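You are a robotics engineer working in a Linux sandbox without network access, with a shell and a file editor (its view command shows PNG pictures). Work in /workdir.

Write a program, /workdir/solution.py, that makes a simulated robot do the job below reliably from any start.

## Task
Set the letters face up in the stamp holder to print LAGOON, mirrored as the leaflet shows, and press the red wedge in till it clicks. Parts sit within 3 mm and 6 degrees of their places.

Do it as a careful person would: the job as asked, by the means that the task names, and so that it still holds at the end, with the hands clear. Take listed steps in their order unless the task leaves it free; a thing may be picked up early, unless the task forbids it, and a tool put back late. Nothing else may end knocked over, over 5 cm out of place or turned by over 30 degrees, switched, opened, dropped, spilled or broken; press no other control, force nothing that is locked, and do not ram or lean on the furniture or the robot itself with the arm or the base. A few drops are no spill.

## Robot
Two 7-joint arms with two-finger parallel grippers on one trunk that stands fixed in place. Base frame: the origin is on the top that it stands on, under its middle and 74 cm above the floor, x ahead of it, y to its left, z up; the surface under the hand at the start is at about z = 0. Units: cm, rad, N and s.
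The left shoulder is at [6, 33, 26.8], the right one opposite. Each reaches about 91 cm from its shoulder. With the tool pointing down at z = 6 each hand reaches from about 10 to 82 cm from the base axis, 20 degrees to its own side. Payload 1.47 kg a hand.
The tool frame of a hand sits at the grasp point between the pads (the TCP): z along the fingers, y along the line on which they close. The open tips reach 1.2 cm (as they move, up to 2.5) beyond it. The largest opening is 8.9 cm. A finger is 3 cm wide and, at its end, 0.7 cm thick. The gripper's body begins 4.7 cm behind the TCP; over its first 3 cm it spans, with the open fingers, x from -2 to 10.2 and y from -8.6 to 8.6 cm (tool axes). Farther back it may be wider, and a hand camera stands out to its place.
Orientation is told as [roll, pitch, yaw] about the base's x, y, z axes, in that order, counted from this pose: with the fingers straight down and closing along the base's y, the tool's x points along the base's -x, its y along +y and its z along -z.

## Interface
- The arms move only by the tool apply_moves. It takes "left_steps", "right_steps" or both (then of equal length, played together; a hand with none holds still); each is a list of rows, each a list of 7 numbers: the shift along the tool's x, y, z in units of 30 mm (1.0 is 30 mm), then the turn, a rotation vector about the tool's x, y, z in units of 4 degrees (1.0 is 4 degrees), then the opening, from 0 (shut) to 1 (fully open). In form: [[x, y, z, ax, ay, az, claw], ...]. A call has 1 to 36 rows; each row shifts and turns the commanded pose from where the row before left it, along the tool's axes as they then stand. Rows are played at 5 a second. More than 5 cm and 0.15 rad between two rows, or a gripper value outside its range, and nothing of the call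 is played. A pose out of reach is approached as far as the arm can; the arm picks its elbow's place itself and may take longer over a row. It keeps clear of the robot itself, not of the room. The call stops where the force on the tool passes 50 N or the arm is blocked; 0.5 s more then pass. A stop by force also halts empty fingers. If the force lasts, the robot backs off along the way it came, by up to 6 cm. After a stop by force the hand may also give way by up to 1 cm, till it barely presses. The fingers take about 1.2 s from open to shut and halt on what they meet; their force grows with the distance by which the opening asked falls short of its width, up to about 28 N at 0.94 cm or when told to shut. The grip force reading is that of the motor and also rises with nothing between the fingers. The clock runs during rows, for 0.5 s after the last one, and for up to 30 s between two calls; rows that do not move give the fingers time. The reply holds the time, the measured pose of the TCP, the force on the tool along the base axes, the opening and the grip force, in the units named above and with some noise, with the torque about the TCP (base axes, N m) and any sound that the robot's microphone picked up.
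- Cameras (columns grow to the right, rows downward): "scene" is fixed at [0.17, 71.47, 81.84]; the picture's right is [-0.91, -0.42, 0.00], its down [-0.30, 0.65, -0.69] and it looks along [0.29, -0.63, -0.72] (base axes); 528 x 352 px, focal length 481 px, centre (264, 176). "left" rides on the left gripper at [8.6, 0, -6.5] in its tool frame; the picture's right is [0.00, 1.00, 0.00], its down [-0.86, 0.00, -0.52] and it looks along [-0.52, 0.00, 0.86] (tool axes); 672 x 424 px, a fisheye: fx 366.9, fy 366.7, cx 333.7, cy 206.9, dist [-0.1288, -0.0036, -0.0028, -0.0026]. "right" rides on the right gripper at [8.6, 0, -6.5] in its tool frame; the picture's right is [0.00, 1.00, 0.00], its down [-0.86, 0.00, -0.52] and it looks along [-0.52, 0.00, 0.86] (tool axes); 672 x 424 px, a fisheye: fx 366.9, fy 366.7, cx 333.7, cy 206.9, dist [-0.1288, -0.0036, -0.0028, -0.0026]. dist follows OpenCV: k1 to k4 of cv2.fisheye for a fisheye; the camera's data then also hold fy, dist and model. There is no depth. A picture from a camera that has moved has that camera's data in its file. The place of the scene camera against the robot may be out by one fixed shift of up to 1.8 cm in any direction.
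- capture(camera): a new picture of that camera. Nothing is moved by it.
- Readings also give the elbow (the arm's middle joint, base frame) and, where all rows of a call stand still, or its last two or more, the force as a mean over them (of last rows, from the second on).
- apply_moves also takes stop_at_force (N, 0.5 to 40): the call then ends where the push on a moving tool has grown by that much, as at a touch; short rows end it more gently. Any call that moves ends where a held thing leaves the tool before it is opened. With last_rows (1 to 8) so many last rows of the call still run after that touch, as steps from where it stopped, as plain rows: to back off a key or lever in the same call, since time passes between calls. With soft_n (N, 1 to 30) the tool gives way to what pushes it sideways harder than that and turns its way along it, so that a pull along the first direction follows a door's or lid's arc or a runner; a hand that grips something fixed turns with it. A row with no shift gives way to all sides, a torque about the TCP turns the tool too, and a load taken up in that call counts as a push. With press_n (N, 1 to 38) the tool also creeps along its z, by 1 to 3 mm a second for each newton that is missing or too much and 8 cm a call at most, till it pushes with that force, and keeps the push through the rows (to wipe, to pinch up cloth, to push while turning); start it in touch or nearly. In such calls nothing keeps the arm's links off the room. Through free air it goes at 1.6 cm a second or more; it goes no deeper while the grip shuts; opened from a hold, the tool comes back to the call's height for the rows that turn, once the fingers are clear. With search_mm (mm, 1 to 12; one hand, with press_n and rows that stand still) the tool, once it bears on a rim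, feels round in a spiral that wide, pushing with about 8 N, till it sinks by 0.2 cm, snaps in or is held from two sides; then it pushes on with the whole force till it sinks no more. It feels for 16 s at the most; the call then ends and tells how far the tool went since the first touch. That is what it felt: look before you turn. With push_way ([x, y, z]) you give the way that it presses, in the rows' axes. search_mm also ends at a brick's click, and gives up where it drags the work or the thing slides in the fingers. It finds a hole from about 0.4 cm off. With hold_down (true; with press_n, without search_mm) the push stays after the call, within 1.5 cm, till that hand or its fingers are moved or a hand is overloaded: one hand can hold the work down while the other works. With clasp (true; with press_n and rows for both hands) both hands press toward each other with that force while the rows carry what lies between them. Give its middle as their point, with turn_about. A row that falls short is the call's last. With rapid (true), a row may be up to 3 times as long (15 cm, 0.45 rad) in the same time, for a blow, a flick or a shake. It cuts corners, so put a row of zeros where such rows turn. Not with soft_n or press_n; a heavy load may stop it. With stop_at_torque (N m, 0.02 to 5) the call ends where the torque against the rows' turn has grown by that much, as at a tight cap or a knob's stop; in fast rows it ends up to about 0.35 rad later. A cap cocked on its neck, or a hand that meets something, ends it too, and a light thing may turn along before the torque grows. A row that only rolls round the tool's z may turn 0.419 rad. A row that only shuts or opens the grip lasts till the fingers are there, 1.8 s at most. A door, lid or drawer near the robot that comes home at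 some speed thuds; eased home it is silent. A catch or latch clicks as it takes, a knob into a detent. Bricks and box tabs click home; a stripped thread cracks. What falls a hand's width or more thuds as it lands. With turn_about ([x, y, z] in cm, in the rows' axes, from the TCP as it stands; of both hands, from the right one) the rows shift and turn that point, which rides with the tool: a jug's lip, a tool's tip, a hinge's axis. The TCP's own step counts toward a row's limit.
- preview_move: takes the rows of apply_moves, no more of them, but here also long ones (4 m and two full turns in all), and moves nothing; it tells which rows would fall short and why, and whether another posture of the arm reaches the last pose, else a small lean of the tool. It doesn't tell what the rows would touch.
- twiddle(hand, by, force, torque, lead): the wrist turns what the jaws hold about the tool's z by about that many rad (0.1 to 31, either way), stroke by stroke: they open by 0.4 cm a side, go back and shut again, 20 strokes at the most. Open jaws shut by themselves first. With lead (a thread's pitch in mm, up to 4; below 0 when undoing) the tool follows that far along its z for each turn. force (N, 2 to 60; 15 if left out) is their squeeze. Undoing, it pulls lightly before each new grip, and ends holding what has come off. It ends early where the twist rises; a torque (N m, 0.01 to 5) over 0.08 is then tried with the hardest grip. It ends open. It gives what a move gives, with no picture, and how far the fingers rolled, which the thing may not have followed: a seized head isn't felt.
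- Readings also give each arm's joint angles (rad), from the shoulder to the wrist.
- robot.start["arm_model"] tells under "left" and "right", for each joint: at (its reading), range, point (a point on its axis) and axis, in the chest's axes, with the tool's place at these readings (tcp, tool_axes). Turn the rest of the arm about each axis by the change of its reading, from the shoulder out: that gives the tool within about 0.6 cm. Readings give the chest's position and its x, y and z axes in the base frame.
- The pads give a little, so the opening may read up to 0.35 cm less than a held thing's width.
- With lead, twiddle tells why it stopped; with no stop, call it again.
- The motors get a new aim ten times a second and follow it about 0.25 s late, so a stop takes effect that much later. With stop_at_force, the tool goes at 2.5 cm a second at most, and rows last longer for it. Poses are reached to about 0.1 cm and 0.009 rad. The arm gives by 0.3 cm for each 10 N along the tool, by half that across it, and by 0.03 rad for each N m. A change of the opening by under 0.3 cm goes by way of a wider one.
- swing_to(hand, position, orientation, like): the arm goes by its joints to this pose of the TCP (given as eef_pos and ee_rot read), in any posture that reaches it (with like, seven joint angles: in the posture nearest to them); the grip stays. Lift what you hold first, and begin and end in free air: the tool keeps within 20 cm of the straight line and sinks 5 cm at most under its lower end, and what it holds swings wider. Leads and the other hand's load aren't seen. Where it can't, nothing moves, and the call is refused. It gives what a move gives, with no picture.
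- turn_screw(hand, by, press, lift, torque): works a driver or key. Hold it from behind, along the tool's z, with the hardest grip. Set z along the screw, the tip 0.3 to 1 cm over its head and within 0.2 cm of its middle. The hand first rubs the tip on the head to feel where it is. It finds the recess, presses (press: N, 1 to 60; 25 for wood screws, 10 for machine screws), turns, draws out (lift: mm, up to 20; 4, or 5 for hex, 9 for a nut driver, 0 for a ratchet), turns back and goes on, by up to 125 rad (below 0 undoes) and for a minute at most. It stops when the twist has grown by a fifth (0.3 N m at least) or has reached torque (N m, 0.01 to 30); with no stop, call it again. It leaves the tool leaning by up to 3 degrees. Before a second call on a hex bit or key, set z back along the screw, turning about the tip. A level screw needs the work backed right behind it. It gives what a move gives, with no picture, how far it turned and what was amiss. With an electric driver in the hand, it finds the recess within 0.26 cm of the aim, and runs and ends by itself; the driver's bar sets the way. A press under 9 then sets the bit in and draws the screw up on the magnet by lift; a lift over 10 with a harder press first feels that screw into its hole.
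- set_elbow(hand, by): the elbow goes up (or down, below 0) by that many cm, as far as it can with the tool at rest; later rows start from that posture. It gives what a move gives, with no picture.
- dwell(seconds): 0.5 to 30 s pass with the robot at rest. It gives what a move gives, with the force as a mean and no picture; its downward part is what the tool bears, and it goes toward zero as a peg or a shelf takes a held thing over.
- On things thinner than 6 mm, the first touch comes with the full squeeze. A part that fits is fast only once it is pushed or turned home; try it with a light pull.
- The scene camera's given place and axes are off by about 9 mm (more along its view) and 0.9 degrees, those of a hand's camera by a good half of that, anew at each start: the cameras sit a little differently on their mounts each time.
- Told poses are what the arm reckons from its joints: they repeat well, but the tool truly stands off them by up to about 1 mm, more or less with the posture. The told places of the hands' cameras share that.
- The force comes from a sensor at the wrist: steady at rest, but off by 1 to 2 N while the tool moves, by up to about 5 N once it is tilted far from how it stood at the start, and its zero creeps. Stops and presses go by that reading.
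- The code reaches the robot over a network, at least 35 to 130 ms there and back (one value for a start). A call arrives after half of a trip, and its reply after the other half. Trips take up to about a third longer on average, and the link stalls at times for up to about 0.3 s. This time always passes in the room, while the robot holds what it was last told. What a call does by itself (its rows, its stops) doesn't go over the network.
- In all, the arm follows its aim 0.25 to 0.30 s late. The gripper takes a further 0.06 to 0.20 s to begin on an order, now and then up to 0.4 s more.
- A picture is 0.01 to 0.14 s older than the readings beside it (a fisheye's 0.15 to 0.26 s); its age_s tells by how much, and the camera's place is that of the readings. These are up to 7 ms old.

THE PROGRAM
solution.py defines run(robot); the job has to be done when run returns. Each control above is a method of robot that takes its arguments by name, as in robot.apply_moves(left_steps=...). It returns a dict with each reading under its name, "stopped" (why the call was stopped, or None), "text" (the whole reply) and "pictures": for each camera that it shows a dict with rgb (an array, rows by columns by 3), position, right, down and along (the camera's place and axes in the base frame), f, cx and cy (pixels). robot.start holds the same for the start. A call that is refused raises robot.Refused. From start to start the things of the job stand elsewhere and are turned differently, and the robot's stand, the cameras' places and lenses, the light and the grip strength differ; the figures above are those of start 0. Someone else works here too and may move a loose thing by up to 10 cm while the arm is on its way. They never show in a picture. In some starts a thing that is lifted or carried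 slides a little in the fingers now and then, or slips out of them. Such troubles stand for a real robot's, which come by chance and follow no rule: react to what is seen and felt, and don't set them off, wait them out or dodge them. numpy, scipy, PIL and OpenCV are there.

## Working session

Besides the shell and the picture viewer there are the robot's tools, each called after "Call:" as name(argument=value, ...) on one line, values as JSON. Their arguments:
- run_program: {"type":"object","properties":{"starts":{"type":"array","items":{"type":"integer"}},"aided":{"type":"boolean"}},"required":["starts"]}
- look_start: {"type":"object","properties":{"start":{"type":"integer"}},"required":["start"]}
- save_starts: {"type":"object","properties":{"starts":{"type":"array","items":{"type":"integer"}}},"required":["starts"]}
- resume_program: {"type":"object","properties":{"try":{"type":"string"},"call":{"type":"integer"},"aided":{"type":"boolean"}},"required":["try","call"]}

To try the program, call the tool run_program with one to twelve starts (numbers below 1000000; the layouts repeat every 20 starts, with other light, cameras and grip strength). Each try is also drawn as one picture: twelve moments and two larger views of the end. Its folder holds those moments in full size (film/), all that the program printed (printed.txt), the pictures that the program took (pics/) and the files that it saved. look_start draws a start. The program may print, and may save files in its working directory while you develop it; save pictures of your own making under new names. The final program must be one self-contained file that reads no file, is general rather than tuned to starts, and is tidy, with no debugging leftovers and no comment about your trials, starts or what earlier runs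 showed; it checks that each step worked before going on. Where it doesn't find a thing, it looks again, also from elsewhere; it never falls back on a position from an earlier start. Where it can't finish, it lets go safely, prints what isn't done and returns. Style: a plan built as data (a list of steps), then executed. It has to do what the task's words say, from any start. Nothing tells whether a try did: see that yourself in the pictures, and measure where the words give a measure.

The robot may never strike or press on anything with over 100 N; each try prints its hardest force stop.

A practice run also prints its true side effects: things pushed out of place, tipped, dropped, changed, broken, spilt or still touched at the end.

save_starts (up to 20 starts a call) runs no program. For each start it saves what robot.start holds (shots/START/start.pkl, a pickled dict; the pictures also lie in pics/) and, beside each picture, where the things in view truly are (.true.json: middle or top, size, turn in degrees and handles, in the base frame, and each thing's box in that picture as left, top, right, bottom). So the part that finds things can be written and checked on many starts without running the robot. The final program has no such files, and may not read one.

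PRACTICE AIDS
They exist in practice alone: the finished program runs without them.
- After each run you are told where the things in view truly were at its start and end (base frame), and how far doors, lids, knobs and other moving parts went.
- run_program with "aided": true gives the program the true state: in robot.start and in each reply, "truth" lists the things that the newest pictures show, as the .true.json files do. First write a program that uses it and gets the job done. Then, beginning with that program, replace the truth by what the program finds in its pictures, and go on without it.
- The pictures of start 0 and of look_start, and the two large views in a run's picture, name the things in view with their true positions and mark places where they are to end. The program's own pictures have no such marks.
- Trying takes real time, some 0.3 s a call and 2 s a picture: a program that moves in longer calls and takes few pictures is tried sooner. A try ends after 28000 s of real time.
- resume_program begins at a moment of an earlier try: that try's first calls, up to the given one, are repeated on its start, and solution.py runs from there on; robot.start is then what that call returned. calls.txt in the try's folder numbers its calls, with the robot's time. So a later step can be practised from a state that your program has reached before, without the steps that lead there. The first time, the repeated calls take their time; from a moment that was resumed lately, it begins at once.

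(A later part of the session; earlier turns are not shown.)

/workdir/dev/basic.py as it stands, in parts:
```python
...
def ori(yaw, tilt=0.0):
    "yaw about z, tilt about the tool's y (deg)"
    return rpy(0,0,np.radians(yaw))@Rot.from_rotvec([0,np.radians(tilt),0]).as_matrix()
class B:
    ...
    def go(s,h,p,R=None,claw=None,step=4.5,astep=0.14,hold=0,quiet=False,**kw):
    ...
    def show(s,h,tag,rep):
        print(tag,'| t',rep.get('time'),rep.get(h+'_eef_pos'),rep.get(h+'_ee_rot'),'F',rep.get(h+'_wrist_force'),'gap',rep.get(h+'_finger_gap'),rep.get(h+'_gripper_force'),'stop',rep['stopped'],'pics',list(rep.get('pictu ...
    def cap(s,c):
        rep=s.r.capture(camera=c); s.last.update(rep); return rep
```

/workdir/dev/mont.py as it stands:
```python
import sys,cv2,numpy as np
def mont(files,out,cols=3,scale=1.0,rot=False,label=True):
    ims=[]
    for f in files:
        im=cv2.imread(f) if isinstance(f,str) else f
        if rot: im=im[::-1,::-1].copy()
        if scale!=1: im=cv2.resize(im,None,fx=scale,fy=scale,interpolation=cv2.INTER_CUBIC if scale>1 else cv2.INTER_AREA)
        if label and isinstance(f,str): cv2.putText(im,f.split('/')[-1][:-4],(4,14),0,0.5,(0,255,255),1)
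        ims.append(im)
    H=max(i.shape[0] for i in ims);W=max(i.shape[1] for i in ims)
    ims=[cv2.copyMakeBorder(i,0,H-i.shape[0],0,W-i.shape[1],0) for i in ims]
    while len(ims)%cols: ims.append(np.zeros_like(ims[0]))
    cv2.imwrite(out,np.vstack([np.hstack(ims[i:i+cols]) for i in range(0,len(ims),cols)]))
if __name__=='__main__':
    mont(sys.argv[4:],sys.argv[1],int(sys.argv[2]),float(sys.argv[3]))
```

View /workdir/m.png

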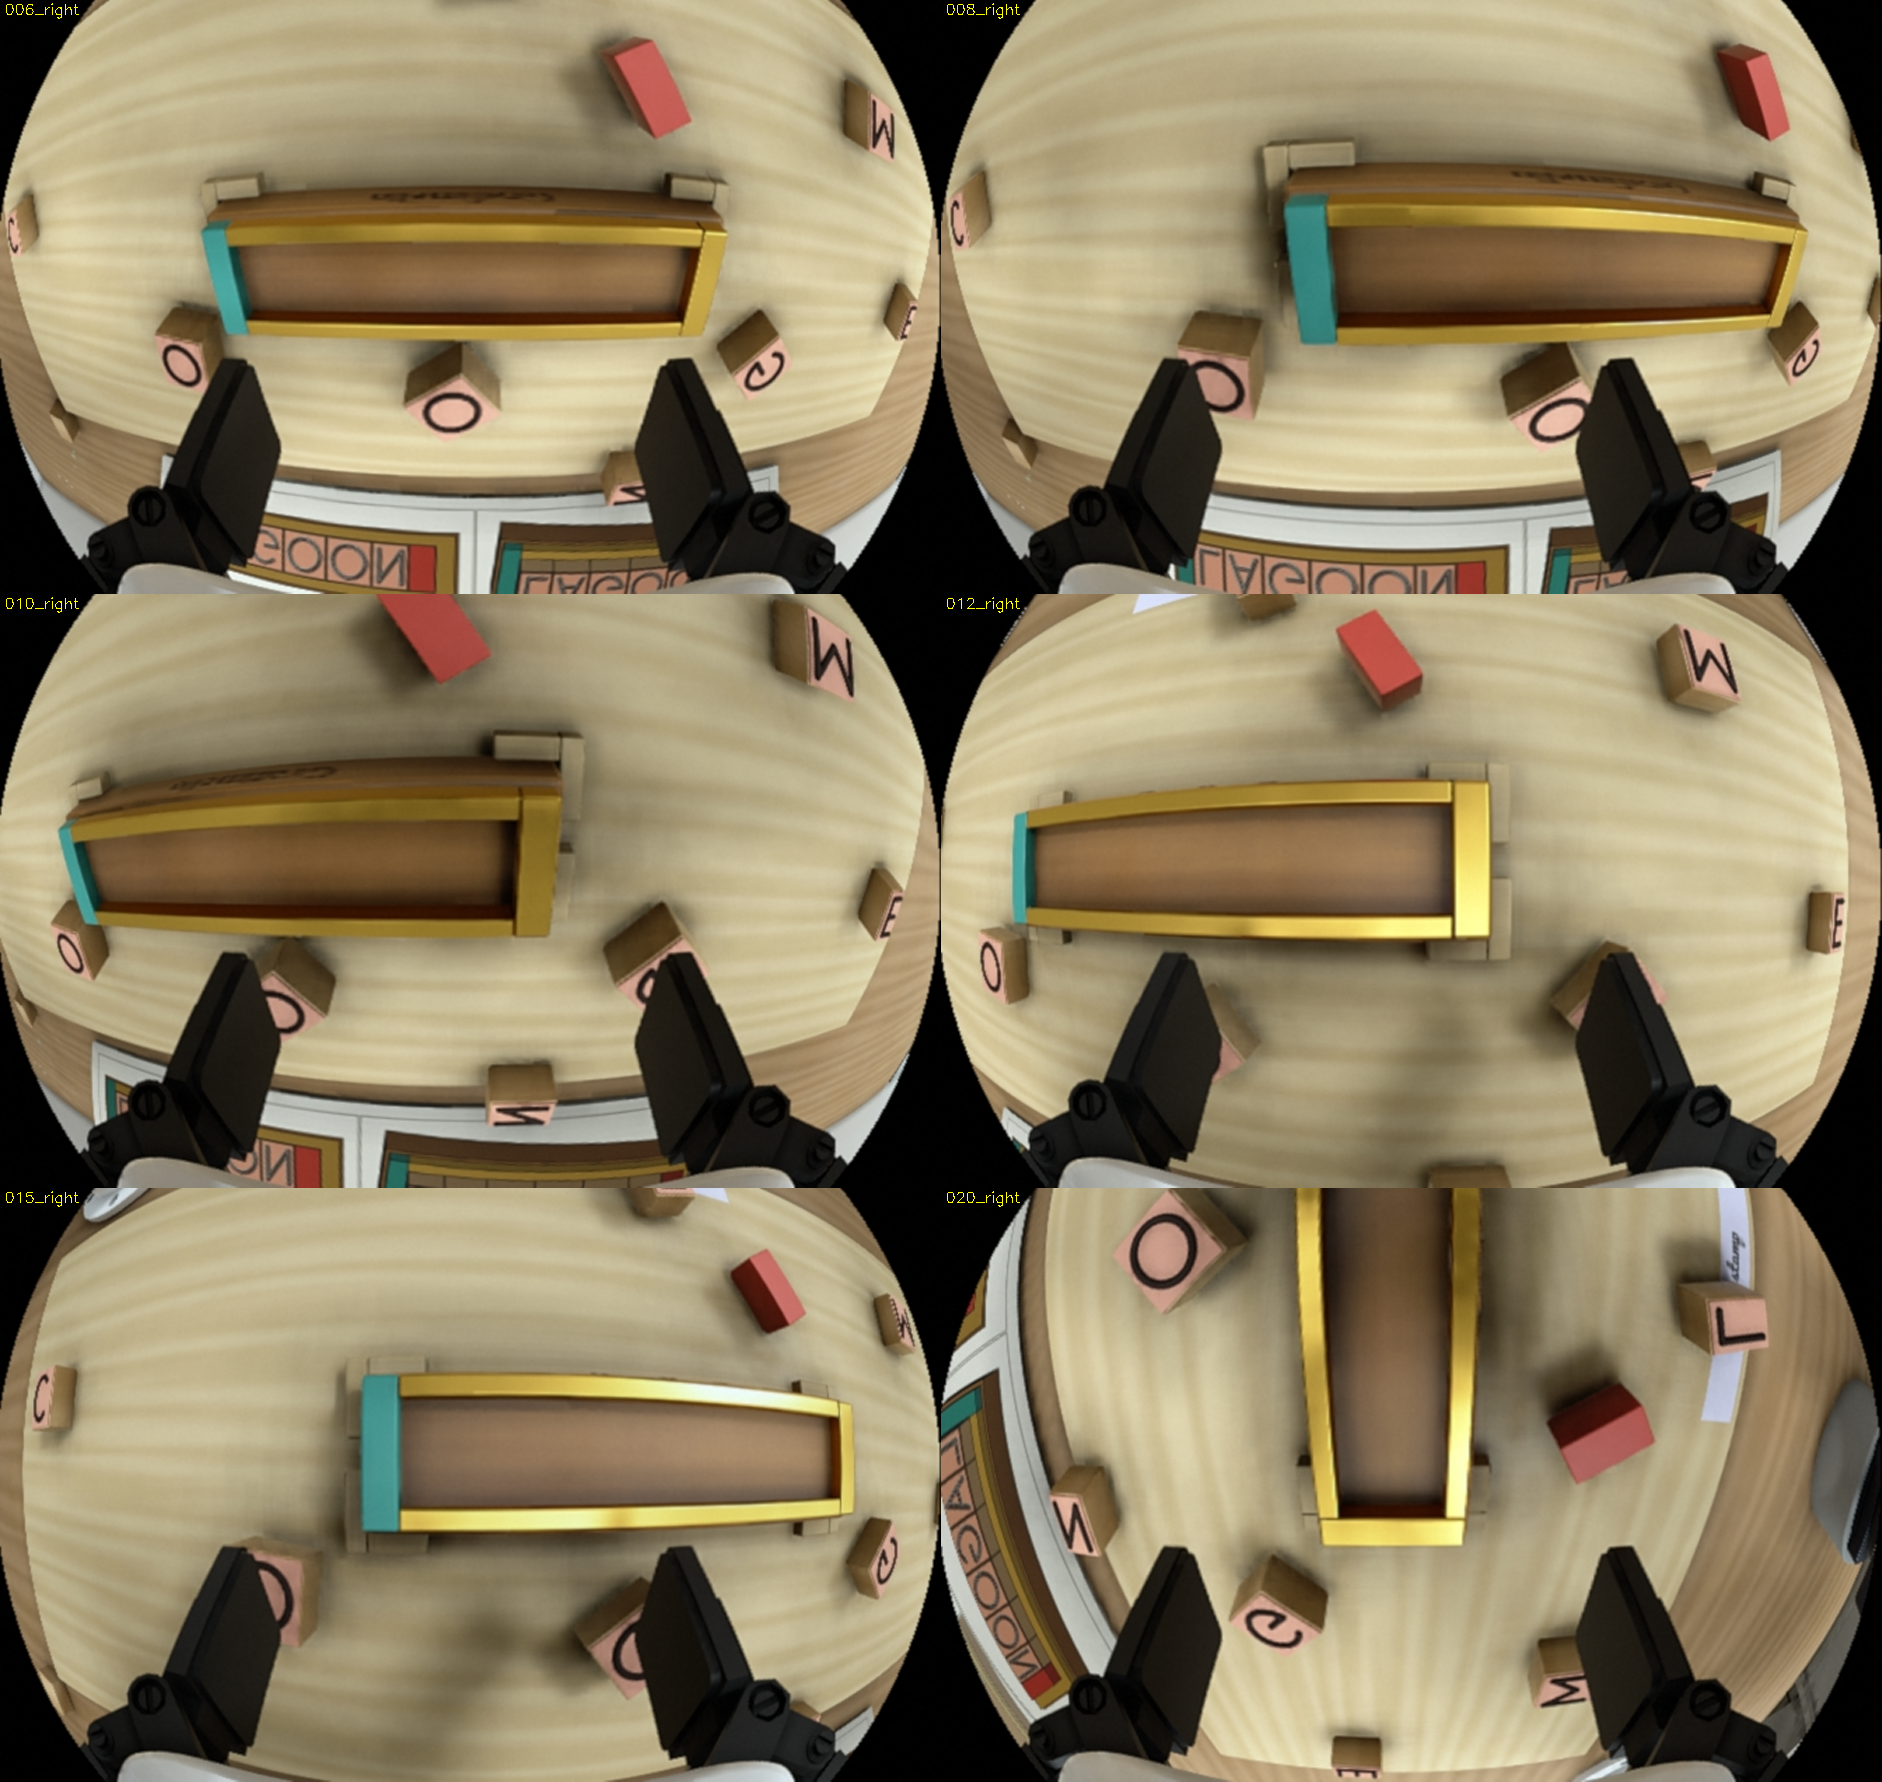

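```bash
cd /workdir; cat > dev/cam0.py <<'EOF'
import json,cv2,numpy as np,glob
from scipy.spatial.transform import Rotation as Rot
from scipy.ndimage import map_coordinates
class V:
    def __init__(s,f):
        j=json.load(open(f[:-4]+'.json')); s.bgr=cv2.imread(f); s.f=f
        s.p0=np.array(j['position']); M=np.array([j['right'],j['down'],j['along']]).T
        u,_,vt=np.linalg.svd(M); s.R0=u@vt
        s.K=np.array([j['f'],j.get('fy',j['f']),j['cx'],j['cy']]); s.d=np.array(j.get('dist',[0,0,0,0]))
        s.cal(np.zeros(6))
    def cal(s,c):
        s.p=s.p0+s.R0@c[:3]; s.R=s.R0@Rot.from_rotvec(c[3:6]).as_matrix()
        s.dk=c[6:10] if len(c)>6 else np.zeros(4)
    def proj(s,P):
        q=(np.asarray(P)-s.p)@s.R; r=np.hypot(q[...,0],q[...,1])+1e-12; th=np.arctan2(r,q[...,2]); t2=th*th
        d=s.d; td=th*(1+t2*(d[0]+s.dk[3]+t2*(d[1]+t2*(d[2]+t2*d[3]))))
        return np.stack([(s.K[0]+s.dk[0])*td*q[...,0]/r+s.K[2]+s.dk[1],(s.K[1]+s.dk[0])*td*q[...,1]/r+s.K[3]+s.dk[2]],-1)
    def rect(s,o,ex,ey,w,h,res):
        u,v=np.meshgrid((np.arange(int(w/res))+.5)*res-w/2,(np.arange(int(h/res))+.5)*res-h/2)
        P=np.array(o)+u[...,None]*np.array(ex)+v[...,None]*np.array(ey)
        uv=s.proj(P).astype(np.float32)
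        return cv2.remap(s.bgr,uv[...,0],uv[...,1],cv2.INTER_CUBIC)
EOF
cat > dev/t1.py <<'EOF'
import sys; sys.path.insert(0,'dev')
from cam0 import *
from mont import mont
fs=sorted(glob.glob('runs/004_start14/pics/0*_right.png'))[2:]
ims=[]
for f in fs[:8]:
    v=V(f); im=v.rect([26.8,-7,4.0],[0,-1,0],[-1,0,0],20,7,0.02)
    for y in (-8.7,8.7): cv2.line(im,(int((y+10)/.02),0),(int((y+10)/.02),350),(255,0,0),1)
    for x in (-2.25,2.25): cv2.line(im,(0,int((x+3.5)/.02)),(1000,int((x+3.5)/.02)),(255,0,0),1)
    ims.append(im)
mont(ims,'m.png',2)
EOF
python3 dev/t1.py
```

```text
(no output)
```

View /workdir/m.png

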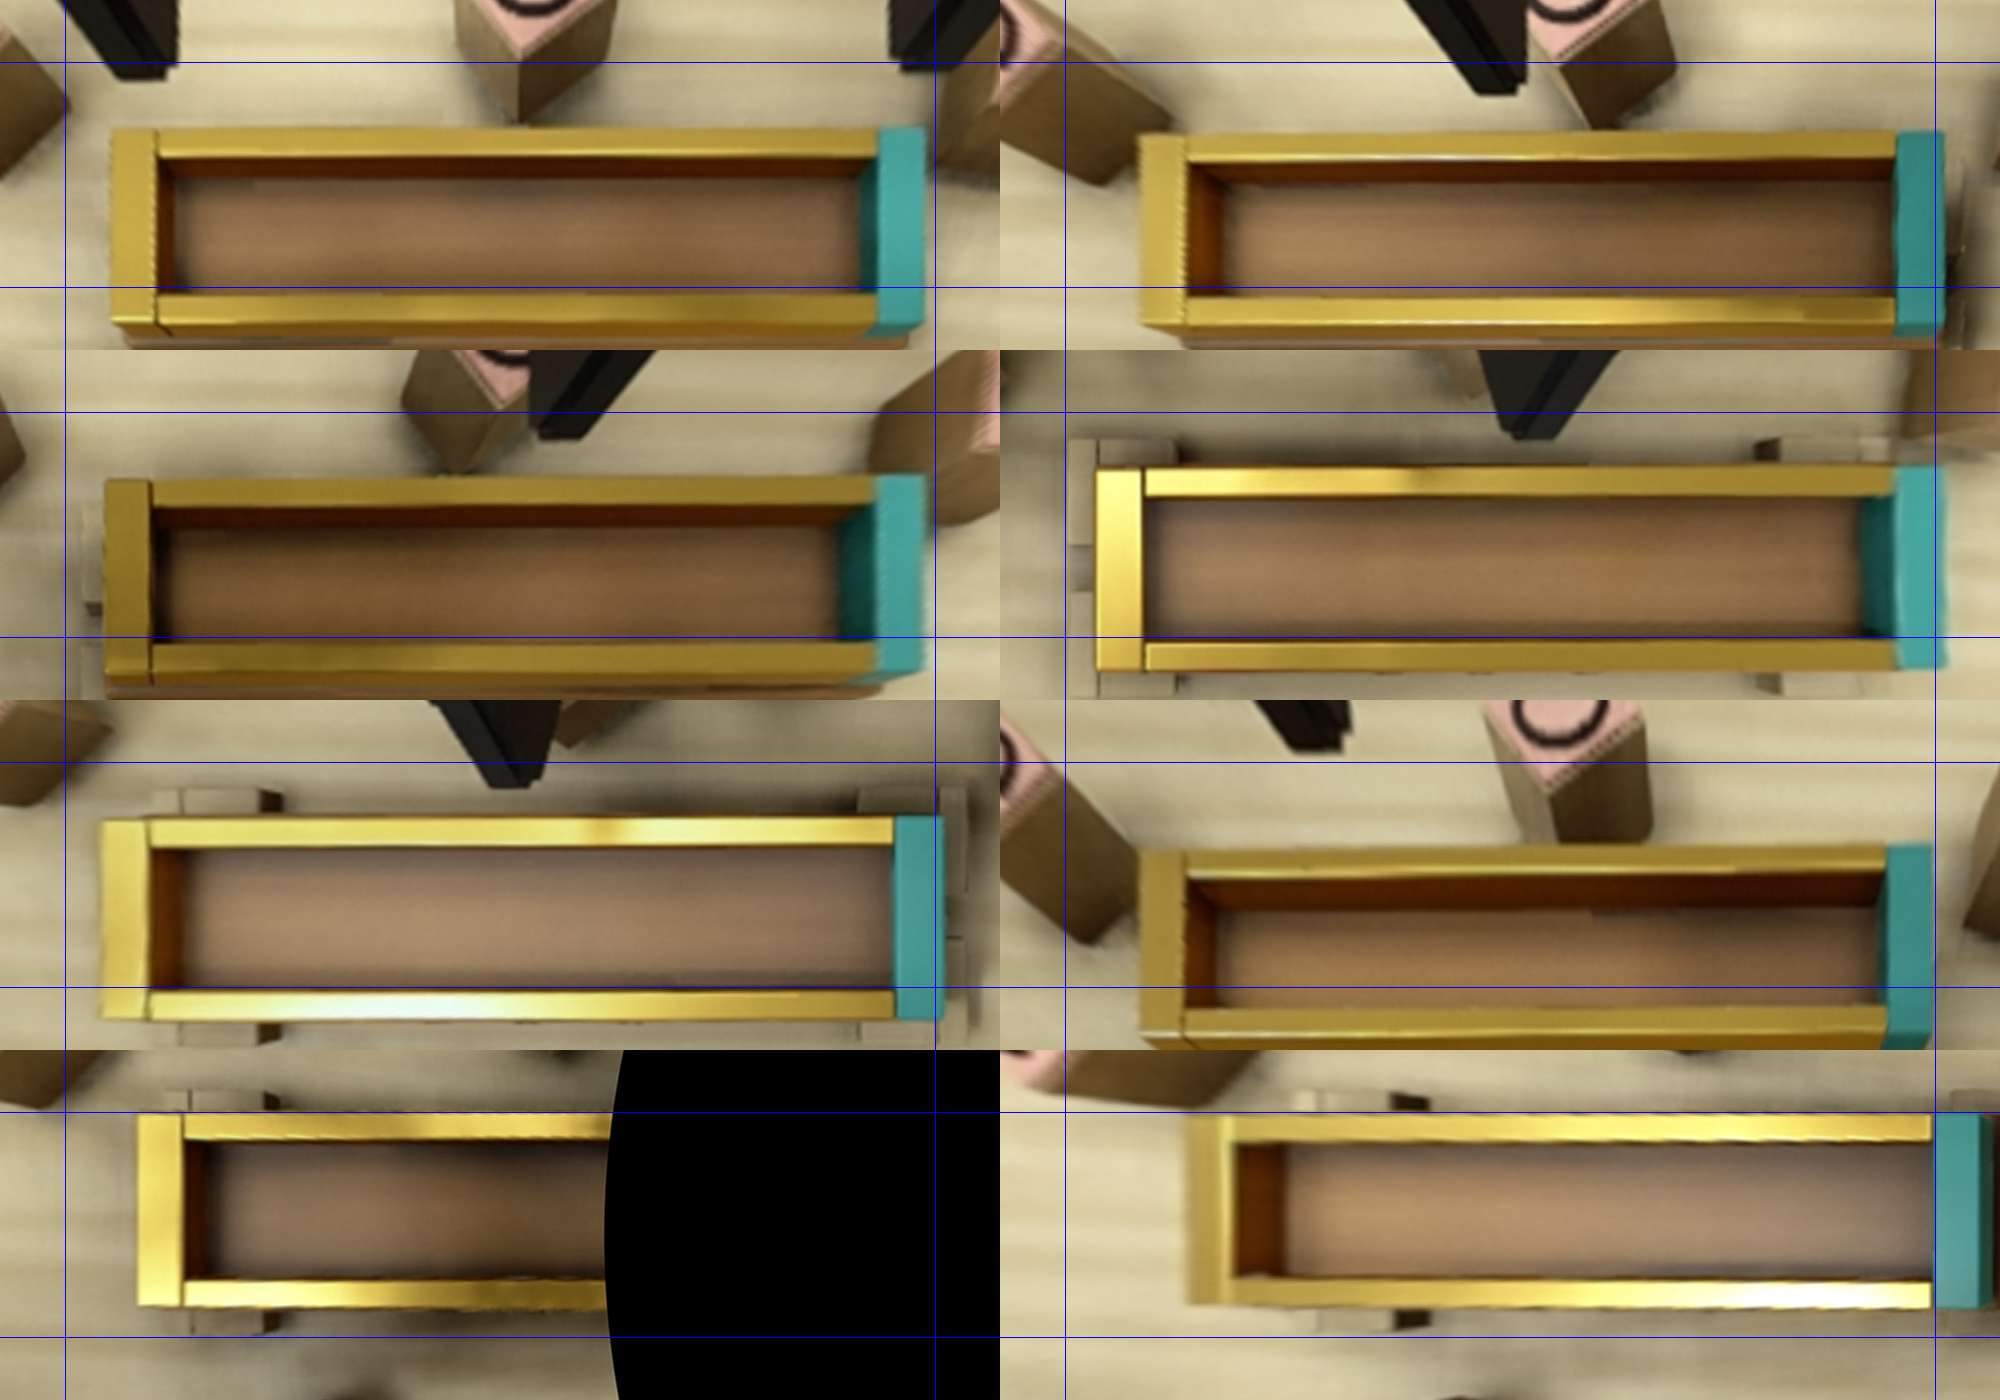

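```bash
cd /workdir; cat > dev/t2.py <<'EOF'
import sys; sys.path.insert(0,'dev')
from cam0 import *
from mont import mont
from scipy.optimize import least_squares
fs=sorted(glob.glob('runs/004_start14/pics/0*_right.png'))[2:]
vs=[V(f) for f in fs]
for v in vs: v.F=cv2.GaussianBlur(v.bgr.astype(np.float32),(0,0),0.6)
names='x y yaw a0 a1 b i0 i1 bi z zf zt'.split()
def edges(g):
    x,y,yaw,a0,a1,b,i0,i1,bi,z,zf,zt=g
    E=[] # p0,p1,outward normal, rule
    E+=[((i0+.3,bi,z),(i1-.3,bi,z),(0,-1,0),'any'),((i0+.3,-bi,z),(i1-.3,-bi,z),(0,1,0),'any')]
    E+=[((i0,-bi+.2,z),(i0,bi-.2,z),(1,0,0),'any'),((i1,-bi+.2,zt),(i1,bi-.2,zt),(-1,0,0),'any')]
    E+=[((a0+.3,b,z),(i1-.3,b,z),(0,1,0),'hidden'),((a0+.3,-b,z),(i1-.3,-b,z),(0,-1,0),'hidden')]
    E+=[((a0,-b+.2,z),(a0,b-.2,z),(-1,0,0),'hidden'),((a1,-b+.2,zt),(a1,b-.2,zt),(1,0,0),'hidden')]
    E+=[((i0+2.3,bi,zf),(i1-2.3,bi,zf),(0,-1,0),'seen'),((i0+2.3,-bi,zf),(i1-2.3,-bi,zf),(0,1,0),'seen')]
    E+=[((i0,-bi+.9,zf),(i0,bi-.9,zf),(1,0,0),'seen'),((i1,-bi+.9,zf),(i1,bi-.9,zf),(-1,0,0),'seen')]
    R=Rot.from_rotvec([0,0,yaw]).as_matrix(); P=[];T=[];N=[];K=[];I=[]
    for k,(p,q,n,r) in enumerate(E):
        m=30 if k in (0,1,4,5,8,9) else 10
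        for t in np.linspace(0,1,m):
            P.append(R@(np.array(p)*(1-t)+np.array(q)*t)+[x,y,0]);T.append(R@(np.array(q)-p));N.append(R@n);K.append(r);I.append(k)
    return np.array(P),np.array(T),np.array(N),np.array(K),np.array(I)
g=np.array([26.8,-7,-np.pi/2,-8.6,8.6,2.1,-7.6,7.6,1.48,4.0,3.0,4.0]); c=np.zeros(10); c[1]=0.0
c[:3]=vs[0].R0.T@np.array([1.1,0,0.0])+vs[0].R0.T@np.array([0,0,0.5])
for it,reach in enumerate([14,10,6,4,3,2,2]):
    P,T,N,K,I=edges(g); obs=[]
    for v in vs:
        v.cal(c); uv=v.proj(P); t=v.proj(P+T*1e-3)-uv; t/=np.linalg.norm(t,axis=1)[:,None]; n=np.c_[-t[:,1],t[:,0]]
        d=v.p-P; d/=np.linalg.norm(d,axis=1)[:,None]; fac=(d*N).sum(1)
        ok=(K=='any')|((K=='hidden')&(fac<-0.08))|((K=='seen')&(fac>0.3)&(it>2))
        s=np.arange(-reach-1,reach+1.01,.25); q=(uv[:,None]+s[None,:,None]*n[:,None]).astype(np.float32)
        pr=cv2.remap(v.F,q[...,0],q[...,1],cv2.INTER_CUBIC); gr=np.linalg.norm(pr[:,4:]-pr[:,:-4],axis=2); s=s[2:-2]
        j=np.argmax(gr*np.exp(-.5*(s/reach)**2*.5),1); j=np.clip(j,1,len(s)-2); r=np.arange(len(j))
        a,b_,c_=gr[r,j-1],gr[r,j],gr[r,j+1]; off=s[j]+.25*np.clip(.5*(a-c_)/(a-2*b_+c_-1e-9),-1,1)
        ok&=(b_>6)&(np.hypot(uv[:,0]-334,uv[:,1]-207)<315)&(uv[:,1]>8)&(uv[:,1]<415)&(pr.max(2).min(1)>25)
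        obs.append((ok,uv+off[:,None]*n,n))
    def res(x,split=False):
        P=edges(x[:12])[0]; out=[]
        for k,(v,(ok,m,n)) in enumerate(zip(vs,obs)):
            v.cal(x[12:22]); v.p=v.p+x[22+3*k:25+3*k]; out.append(((v.proj(P)-m)*n).sum(1)[ok])
        if split: return out
        w=1 if it>2 else 100
        return np.concatenate(out+[(x[:12]-g0)*np.array([0,0,0,w,w,w,w,w,w,1,w,w])*.1,x[12:15]*.1,x[18:22]*np.array([1,1,1,300])*(LOOSE if it>3 else 100),x[22:]/0.02*(1 if it>3 else 100)])
    if it==0: g0=g.copy(); x=np.r_[g,c,np.zeros(3*len(vs))]
    LOOSE=float(sys.argv[1])
    r=least_squares(res,x,loss='soft_l1',f_scale=0.5,max_nfev=15); x=r.x; g=x[:12]; c=x[12:22]
    print(reach,dict(zip(names,np.round(g,3).tolist())),np.round(c,4),[round(float(np.median(np.abs(o))),2) for o in res(x,True)])
print(np.round(x[22:].reshape(-1,3),3))
EOF
python3 dev/t2.py 100; python3 dev/t2.py 0.1 | tail -12
```

```text
14 {'x': 26.823, 'y': -7.006, 'yaw': -1.575, 'a0': -8.588, 'a1': 8.588, 'b': 1.998, 'i0': -7.599, 'i1': 7.606, 'bi': 1.51, 'z': 3.946, 'zf': 3.0, 'zt': 3.991} [ 6.3000e-03  1.1888e+00  1.0350e-01  1.0700e-02  1.9400e-02  1.4600e-02
 -1.6000e-03  1.0000e-04 -0.0000e+00 -0.0000e+00] [4.75, 4.95, 6.68, 2.93, 5.15, 3.62, 0.87, 1.36, 1.97, 1.67]
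10 {'x': 26.808, 'y': -7.099, 'yaw': -1.572, 'a0': -8.509, 'a1': 8.562, 'b': 2.041, 'i0': -7.611, 'i1': 7.597, 'bi': 1.529, 'z': 3.644, 'zf': 3.0, 'zt': 3.926} [ 3.334e-01  7.862e-01  9.180e-02 -7.500e-03 -2.400e-03  3.100e-03
 -3.000e-04 -1.000e-04 -0.000e+00 -0.000e+00] [3.67, 5.43, 3.8, 0.43, 0.81, 3.2, 0.6, 0.57, 0.79, 1.15]
6 {'x': 26.809, 'y': -7.128, 'yaw': -1.572, 'a0': -8.515, 'a1': 8.556, 'b': 2.032, 'i0': -7.6, 'i1': 7.589, 'bi': 1.498, 'z': 3.882, 'zf': 3.0, 'zt': 3.981} [ 2.945e-01  6.723e-01 -2.600e-02 -1.590e-02  1.000e-04  2.900e-03
  0.000e+00 -2.000e-04 -1.000e-04 -0.000e+00] [2.66, 1.0, 1.42, 0.51, 0.36, 1.7, 0.41, 0.3, 0.44, 0.82]
4 {'x': 26.81, 'y': -7.164, 'yaw': -1.573, 'a0': -8.538, 'a1': 8.537, 'b': 2.038, 'i0': -7.568, 'i1': 7.568, 'bi': 1.482, 'z': 3.986, 'zf': 3.219, 'zt': 3.968} [ 2.568e-01  8.244e-01 -8.940e-02 -5.000e-03  2.600e-03  3.900e-03
 -0.000e+00 -4.000e-04 -3.000e-04  0.000e+00] [1.09, 0.64, 0.5, 0.51, 0.65, 0.35, 0.49, 0.43, 0.43, 0.38]
3 {'x': 26.807, 'y': -7.139, 'yaw': -1.574, 'a0': -8.537, 'a1': 8.553, 'b': 2.04, 'i0': -7.593, 'i1': 7.577, 'bi': 1.483, 'z': 3.969, 'zf': 3.218, 'zt': 3.932} [ 2.099e-01  7.229e-01 -8.480e-02 -1.110e-02  6.000e-03  5.700e-03
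  1.000e-04 -0.000e+00 -1.000e-04  0.000e+00] [0.22, 0.27, 0.28, 0.39, 0.35, 0.29, 0.37, 0.27, 0.26, 0.36]
2 {'x': 26.807, 'y': -7.139, 'yaw': -1.574, 'a0': -8.536, 'a1': 8.556, 'b': 2.04, 'i0': -7.595, 'i1': 7.576, 'bi': 1.483, 'z': 3.968, 'zf': 3.22, 'zt': 3.94} [ 2.117e-01  7.244e-01 -8.860e-02 -1.090e-02  5.900e-03  5.700e-03
  1.000e-04 -0.000e+00 -1.000e-04  0.000e+00] [0.18, 0.28, 0.27, 0.38, 0.33, 0.31, 0.35, 0.26, 0.28, 0.35]
2 {'x': 26.807, 'y': -7.139, 'yaw': -1.574, 'a0': -8.537, 'a1': 8.556, 'b': 2.04, 'i0': -7.596, 'i1': 7.576, 'bi': 1.483, 'z': 3.972, 'zf': 3.223, 'zt': 3.945} [ 2.124e-01  7.256e-01 -9.440e-02 -1.090e-02  5.800e-03  5.700e-03
  1.000e-04 -0.000e+00 -1.000e-04  0.000e+00] [0.18, 0.27, 0.25, 0.38, 0.33, 0.3, 0.34, 0.26, 0.31, 0.33]
[[-0.059 -0.102  0.035]
 [ 0.023  0.056  0.006]
 [ 0.036  0.072 -0.021]
 [ 0.05  -0.004  0.004]
 [-0.013 -0.063  0.009]
 [-0.002 -0.006 -0.021]
 [-0.004 -0.005  0.002]
 [-0.006  0.019  0.062]
 [ 0.004  0.003 -0.024]
 [-0.004  0.002 -0.094]]
2 {'x': 26.806, 'y': -7.139, 'yaw': -1.574, 'a0': -8.544, 'a1': 8.564, 'b': 2.045, 'i0': -7.603, 'i1': 7.583, 'bi': 1.486, 'z': 3.954, 'zf': 3.204, 'zt': 3.924} [ 0.2163  0.7222 -0.1203 -0.0102  0.0053  0.0057  0.118  -0.1144 -0.2078
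  0.0018] [0.17, 0.27, 0.26, 0.36, 0.32, 0.31, 0.33, 0.25, 0.28, 0.36]
[[-0.054 -0.101  0.022]
 [ 0.018  0.059  0.005]
 [ 0.029  0.074 -0.018]
 [ 0.055 -0.004  0.007]
 [-0.009 -0.062  0.012]
 [-0.    -0.005 -0.032]
 [-0.004 -0.006  0.   ]
 [-0.007  0.016  0.055]
 [ 0.003  0.003 -0.031]
 [-0.005  0.002 -0.106]]
```

```bash
cd /workdir; cat > dev/e2.py <<'EOF'
def run(robot):
    b=B(robot); h='right'
    def raw(rows,tag,**kw):
        rep=robot.apply_moves(right_steps=rows,**kw); b.last.update(rep); b.show(h,tag,rep); return rep
    b.go('left',[30,45,30],ori(0))
    b.go(h,[31,-17,15],ori(90))
    for i in range(3): raw([[0,0,0,0,0,0,1]],'zero')
    for i in range(3): raw([[0.01,0,0,0,0,0,1]],'x+0.03')
    for i in range(3): raw([[-0.01,0,0,0,0,0,1]],'x-0.03')
    for i in range(3): raw([[0,0.03,0,0,0,0,1]],'y+0.09')
    for i in range(3): raw([[0,-0.03,0,0,0,0,1]],'y-0.09')
    for i in range(3): raw([[0,0,0,0.05,0,0,1]],'rx+0.0035')
    for i in range(3): b.go(h,[31,-17,15],ori(90),hold=2)
    for c in [0.8,0.6,0.5,0.4,0.3,0.15,0.0,0.3,0.5]:
        raw([[0,0,0,0,0,0,c]]*3,'claw %s'%c); 
        if c in (0.5,0.3,0.0): b.cap(h)
    b.claw[h]=0.0
    # touch the board, the rail and the floor with shut fingers
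    for p,z in (([31.8,-31,0],1.2),([31.8,-17,0],3.2),([31.8+1.8,-17,0],4.0)):
        b.go(h,[p[0],p[1],9],ori(90),claw=0.0,hold=2)
        b.go(h,[p[0],p[1],z+3.0],ori(90),hold=1)
        b.go(h,[p[0],p[1],z+1.9],ori(90),step=0.1,stop_at_force=3)
        rep=robot.dwell(seconds=0.5); b.last.update(rep); b.show(h,'dwell',rep)
        raw([[0,0,0,0,0,0,0]],'zero')
        b.go(h,[p[0],p[1],9],ori(90))
    # wedge close-ups
    W=np.array([41.8,-32.8,2.3])
    def look(c,yaw,tilt,d):
        R=ori(yaw,tilt); along=R@np.array([-0.517,0,0.856]); p=np.array(c)-d*along-R@np.array([8.6,0,-6.5])
        b.go(h,p,R,claw=1.0,hold=3); b.cap(h)
    b.go(h,[38,-32,12],ori(45))
    look(W,45,-25,15)
    look(W,-45,-25,15)
    look(W,0,-25,15)
    look(W,135,0,14)
EOF
cat dev/basic.py dev/e2.py > solution.py; sed -i 's/, \[l for l in rep\[.text.\].split(.\\n.) if not l.startswith((.left_.,.right_.,.chest.,.time.))\])/, [l for l in rep["text"].split("\\n") if not l.startswith(("left","right_","right joints","chest","time"))])/' dev/basic.py; cat dev/basic.py dev/e2.py > solution.py; grep -n "startswith" solution.py
```

```text
34:        print(tag,'| t',rep.get('time'),rep.get(h+'_eef_pos'),rep.get(h+'_ee_rot'),'F',rep.get(h+'_wrist_force'),'gap',rep.get(h+'_finger_gap'),rep.get(h+'_gripper_force'),'stop',rep['stopped'],'pics',list(rep.get('pictures',{}) or {}), [l for l in rep["text"].split("\n") if not l.startswith(("left","right_","right joints","chest","time"))])
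```

Call:
run_program(starts=[12], aided=true)

```text
start 12: the program ran to its end; ended at 73 s after 64 calls; force stops 0; side effects: none; picture: runs/005_start12/film.png
truly, at the start (base frame, cm): letter l block middle [19.8, 0.8, 2.4], turned 160.0 degrees; letter a block middle [41.1, -12.3, 2.4], turned -87.0 degrees; letter g block middle [38.4, -4.7, 2.4], turned -68.0 degrees; letter o block middle [44.6, -24.8, 2.4], turned -11.0 degrees; letter o block middle [31.0, -0.2, 2.4], turned 174.0 degrees; letter n block middle [44.4, -19.2, 2.4], turned -157.0 degrees; red locking wedge middle [41.8, -32.8, 2.3], turned -135.0 degrees; letter e block middle [34.3, 9.0, 2.4], turned -90.0 degrees; letter c block middle [28.8, -42.0, 2.4], turned -90.0 degrees; letter m block middle [24.3, 0.5, 2.4], turned -90.0 degrees; letter stamp leaflet middle [57.6, -15.9, 13.3], turned -90.0 degrees; stamp holder middle [31.8, -17.0, 2.6], turned -90.0 degrees; stamp project board middle [31.8, -17.0, 1.0], turned -90.0 degrees
truly, at the end (base frame, cm): letter l block middle [19.8, 0.8, 2.4], turned 160.0 degrees; letter a block middle [41.1, -12.3, 2.4], turned -87.0 degrees; letter g block middle [38.4, -4.7, 2.4], turned -68.0 degrees; letter o block middle [44.6, -24.8, 2.4], turned -12.0 degrees; letter o block middle [31.0, -0.2, 2.4], turned 174.0 degrees; letter n block middle [44.4, -19.2, 2.4], turned -157.0 degrees; red locking wedge middle [41.8, -32.8, 2.3], turned -135.0 degrees; letter c block middle [28.8, -42.0, 2.4], turned -90.0 degrees; stamp holder middle [31.8, -17.0, 2.6], turned -90.0 degrees; stamp project board middle [31.8, -17.0, 1.0], turned -90.0 degrees; letter stamp leaflet middle [57.6, -15.9, 13.3], turned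 -90.0 degrees; letter m block middle [24.3, 0.5, 2.4], turned -90.0 degrees; letter e block middle [34.3, 9.0, 2.4], turned -90.0 degrees; folded teal t-shirt middle [44.5, 75.5, 3.1], turned -89.0 degrees; folded teal t-shirt middle [44.8, 75.9, 1.0], turned -91.0 degrees
ed by as much as was asked; the commanded pose now lies on the row's line, as far along as the tool got pics [] ["stopped in row 8 (right hand): the force on the tool changed by as much as was asked; the commanded pose now lies on the row's line, as far along as the tool got"]
dwell | t 52.3 [31.9, -17.01, 5.64] [-0.002, -0.003, 1.573] F [0.1, 0.5, -0.1] gap 0.0 17.1 stop None pics [] []
zero | t 53.1 [31.89, -17.01, 5.65] [-0.002, -0.003, 1.571] F [0.2, 0.7, -0.2] gap 0.0 17.7 stop None pics [] []
go [ 31.8 -17.    9. ] | t 53.9 [31.76, -17.04, 9.02] [0.003, 0.002, 1.564] F [-0.1, 0.5, -0.4] gap 0.0 17.9 stop None pics [] []
go [ 33.6 -17.    9. ] | t 55.1 [33.65, -16.94, 9.01] [0.005, 0.002, 1.572] F [0.0, 0.5, -0.6] gap 0.0 17.9 stop None pics [] []
go [ 33.6 -17.    7. ] | t 56.1 [33.58, -16.99, 6.96] [-0.002, -0.003, 1.573] F [-0.2, 0.5, -0.7] gap 0.0 17.7 stop None pics [] []
go [ 33.6 -17.    5.9] | t 58.0 [33.61, -16.99, 6.45] [-0.005, 0.004, 1.571] F [-0.2, 0.4, 0.2] gap 0.0 17.3 stop stopped in row 7 (right hand): the force on the tool changed by as much as was asked; the commanded pose now lies on the row's line, as far along as the tool got pics [] ["stopped in row 7 (right hand): the force on the tool changed by as much as was asked; the commanded pose now lies on the row's line, as far along as the tool got"]
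dwell | t 59.1 [33.61, -16.99, 6.45] [-0.007, 0.004, 1.571] F [-0.4, 0.5, -0.1] gap 0.0 18.2 stop None pics [] []
zero | t 59.9 [33.61, -16.99, 6.45] [-0.005, 0.003, 1.571] F [-0.4, 0.5, -0.1] gap 0.0 17.9 stop None pics [] []
go [ 33.6 -17.    9. ] | t 60.7 [33.65, -17.03, 9.04] [0.002, 0.0, 1.573] F [-0.1, 0.6, -0.3] gap 0.0 17.9 stop None pics [] []
go [ 38 -32  12] | t 62.5 [37.93, -32.02, 11.96] [0.003, 0.001, 0.782] F [-0.5, 0.6, -1.0] gap 0.0 18.0 stop None pics [] []
go [ 40.45 -34.15   8.4 ] | t 64.5 [40.4, -34.14, 8.36] [-0.004, -0.438, 0.789] F [-0.8, 0.5, -1.4] gap 8.87 0.0 stop None pics [] []
go [ 40.45 -31.45   8.4 ] | t 66.9 [40.44, -32.44, 8.4] [0.001, -0.438, -0.238] F [0.6, 0.6, -0.6] gap 8.87 0.1 stop None pics [] ["right hand out of reach, approached as far as the arm can: row 9 (row 9: the arm would meet the robot's body; short by 0.2 cm and 0.14 rad)"]
go [ 39.89 -32.8    8.4 ] | t 68.6 [39.86, -32.75, 8.4] [-0.004, -0.435, 0.002] F [0.3, 0.7, -1.0] gap 8.87 0.1 stop None pics [] []
go [ 40.84 -31.84   7.78] | t 73.2 [40.84, -31.78, 7.77] [0.002, -0.003, 2.358] F [-0.4, 0.8, -0.2] gap 8.87 0.1 stop None pics [] []
```

```bash
cd /workdir; cut -c1-150 runs/005_start12/printed.txt | sed 's/stop None pics.*//' | head -46; ls runs/005_start12/pics/*.png; P=runs/005_start12/pics; python3 dev/mont.py m.png 3 1.0 $(ls $P/*right.png | tail -8)
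```

```text
go [30 45 30] | t 3.2 [30.03, 45.04, 30.09] [0.0, -0.002, 0.0] F [-0.2, -0.4, -0.2] gap 8.87 0.0 
go [ 31 -17  15] | t 6.3 [30.94, -17.1, 14.98] [0.0, 0.0, 1.572] F [-0.2, 0.0, -0.5] gap 8.87 0.2 
zero | t 7.0 [30.97, -17.09, 15.02] [0.002, -0.002, 1.57] F [-0.3, 0.5, -0.6] gap 8.87 0.1 
zero | t 7.8 [30.97, -17.09, 15.02] [0.002, -0.002, 1.57] F [-0.4, 0.5, -0.5] gap 8.87 0.0 
zero | t 8.6 [30.97, -17.09, 15.02] [0.0, -0.002, 1.57] F [-0.4, 0.5, -0.4] gap 8.87 0.0 
x+0.03 | t 9.4 [30.97, -17.09, 15.02] [0.0, -0.002, 1.57] F [-0.3, 0.4, -0.5] gap 8.87 0.1 
x+0.03 | t 10.2 [30.97, -17.09, 15.02] [0.002, -0.002, 1.57] F [-0.3, 0.6, -0.5] gap 8.87 0.1 
x+0.03 | t 11.0 [30.97, -17.09, 15.01] [0.002, -0.002, 1.57] F [-0.2, 0.5, -0.5] gap 8.87 0.0 
x-0.03 | t 11.7 [30.97, -17.09, 15.02] [0.002, -0.002, 1.57] F [-0.3, 0.5, -0.4] gap 8.87 0.0 
x-0.03 | t 12.5 [30.97, -17.09, 15.01] [0.002, -0.002, 1.57] F [-0.2, 0.4, -0.4] gap 8.87 0.0 
x-0.03 | t 13.3 [30.97, -17.09, 15.02] [0.0, -0.002, 1.57] F [-0.1, 0.4, -0.4] gap 8.87 0.1 
y+0.09 | t 14.1 [30.93, -16.99, 15.03] [0.0, -0.002, 1.57] F [-0.2, 0.5, -0.3] gap 8.87 0.0 
y+0.09 | t 14.9 [30.82, -17.05, 15.01] [0.0, -0.002, 1.57] F [-0.2, 0.3, -0.5] gap 8.87 0.0 
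y+0.09 | t 15.7 [30.71, -17.01, 15.01] [0.0, -0.002, 1.57] F [-0.2, 0.6, -0.3] gap 8.87 0.1 
y-0.09 | t 16.6 [30.79, -16.95, 15.0] [0.002, -0.002, 1.57] F [-0.3, 0.3, -0.5] gap 8.87 0.0 
y-0.09 | t 17.4 [30.94, -17.0, 14.99] [0.002, -0.002, 1.57] F [-0.1, 0.4, -0.5] gap 8.87 0.0 
y-0.09 | t 18.1 [30.94, -16.99, 15.0] [0.0, -0.002, 1.57] F [-0.1, 0.4, -0.5] gap 8.87 0.1 
rx+0.0035 | t 18.9 [30.93, -16.99, 15.0] [0.002, -0.002, 1.57] F [-0.1, 0.4, -0.5] gap 8.87 0.1 
rx+0.0035 | t 19.7 [30.97, -16.99, 15.01] [-0.011, 0.002, 1.571] F [-0.1, 0.2, -0.7] gap 8.87 0.0 
rx+0.0035 | t 20.5 [30.97, -16.99, 15.03] [-0.011, 0.0, 1.571] F [0.1, 0.4, -0.5] gap 8.87 0.1 
go [ 31 -17  15] | t 21.7 [30.99, -16.99, 15.03] [0.002, -0.002, 1.571] F [-0.2, 0.3, -0.5] gap 8.87 0.0 
go [ 31 -17  15] | t 22.9 [30.99, -17.0, 15.03] [0.0, -0.002, 1.571] F [-0.2, 0.4, -0.5] gap 8.87 0.1 
go [ 31 -17  15] | t 24.0 [31.03, -17.11, 14.92] [-0.003, 0.005, 1.571] F [0.0, 0.4, -0.3] gap 8.87 0.1 
claw 0.8 | t 25.6 [31.03, -17.11, 14.92] [-0.003, 0.005, 1.571] F [0.0, 0.2, -0.2] gap 7.07 0.1 
claw 0.6 | t 27.2 [30.99, -17.0, 14.91] [-0.003, 0.005, 1.571] F [-0.3, 0.2, -0.2] gap 5.27 0.0 
claw 0.5 | t 28.6 [30.99, -17.0, 14.91] [-0.003, 0.005, 1.571] F [-0.3, 0.4, -0.2] gap 4.5 0.0 
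claw 0.4 | t 30.0 [30.99, -17.01, 14.91] [-0.003, 0.005, 1.571] F [-0.3, 0.4, -0.2] gap 3.6 0.0 
claw 0.3 | t 31.6 [30.96, -17.01, 15.02] [-0.003, 0.005, 1.571] F [0.0, 0.1, -0.5] gap 2.67 0.1 
claw 0.15 | t 33.2 [30.96, -17.01, 15.02] [-0.003, 0.005, 1.571] F [-0.1, 0.2, -0.5] gap 1.27 0.1 
claw 0.0 | t 34.6 [31.06, -16.96, 15.01] [-0.003, 0.005, 1.571] F [0.0, 0.3, -0.5] gap 0.0 21.1 
claw 0.3 | t 36.4 [31.06, -16.96, 15.01] [-0.003, 0.005, 1.571] F [0.1, 0.3, -0.6] gap 2.67 0.0 
claw 0.5 | t 38.1 [31.06, -16.96, 15.01] [-0.003, 0.005, 1.571] F [0.1, 0.2, -0.6] gap 4.4 0.1 
go [ 31.8 -31.    9. ] | t 39.9 [31.72, -31.06, 8.89] [0.0, -0.001, 1.572] F [-0.3, 0.3, -0.6] gap 0.0 18.1 
go [ 31.8 -31.    4.2] | t 41.1 [31.76, -31.0, 4.2] [0.0, -0.002, 1.574] F [-0.2, -0.4, -0.3] gap 0.0 17.4 
go [ 31.8 -31.    3.1] | t 43.5 [31.83, -31.01, 3.63] [0.0, -0.002, 1.564] F [-0.2, 0.1, -0.2] gap 0.0 17.9 stop stopped in row 9 (right hand): the fo
dwell | t 44.5 [31.83, -31.01, 3.63] [0.0, -0.002, 1.564] F [-0.1, 0.0, -0.5] gap 0.0 18.2 
zero | t 45.3 [31.83, -31.01, 3.63] [0.0, -0.002, 1.564] F [-0.2, 0.0, -0.7] gap 0.0 17.6 
go [ 31.8 -31.    9. ] | t 46.3 [31.78, -30.96, 9.04] [0.0, 0.005, 1.574] F [-0.3, 0.4, -0.4] gap 0.0 17.8 
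go [ 31.8 -17.    9. ] | t 48.1 [31.76, -16.98, 8.93] [0.0, -0.002, 1.573] F [0.0, 0.4, -0.5] gap 0.0 17.8 
go [ 31.8 -17.    6.2] | t 49.1 [31.86, -17.04, 6.25] [0.0, -0.003, 1.571] F [-0.3, 0.0, -0.6] gap 0.0 17.5 
go [ 31.8 -17.    5.1] | t 51.3 [31.88, -17.02, 5.65] [0.0, -0.002, 1.571] F [0.0, 0.6, 0.2] gap 0.0 18.0 stop stopped in row 8 (right hand): the forc
dwell | t 52.3 [31.9, -17.01, 5.64] [-0.002, -0.003, 1.573] F [0.1, 0.5, -0.1] gap 0.0 17.1 
zero | t 53.1 [31.89, -17.01, 5.65] [-0.002, -0.003, 1.571] F [0.2, 0.7, -0.2] gap 0.0 17.7 
go [ 31.8 -17.    9. ] | t 53.9 [31.76, -17.04, 9.02] [0.003, 0.002, 1.564] F [-0.1, 0.5, -0.4] gap 0.0 17.9 
go [ 33.6 -17.    9. ] | t 55.1 [33.65, -16.94, 9.01] [0.005, 0.002, 1.572] F [0.0, 0.5, -0.6] gap 0.0 17.9 
go [ 33.6 -17.    7. ] | t 56.1 [33.58, -16.99, 6.96] [-0.002, -0.003, 1.573] F [-0.2, 0.5, -0.7] gap 0.0 17.7 
runs/005_start12/pics/000_left.png
runs/005_start12/pics/000_right.png
runs/005_start12/pics/000_scene.png
runs/005_start12/pics/032_right.png
runs/005_start12/pics/035_right.png
runs/005_start12/pics/039_right.png
runs/005_start12/pics/041_right.png
runs/005_start12/pics/043_right.png
runs/005_start12/pics/069_right.png
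runs/005_start12/pics/071_right.png
runs/005_start12/pics/073_right.png
runs/005_start12/pics/076_right.png
```

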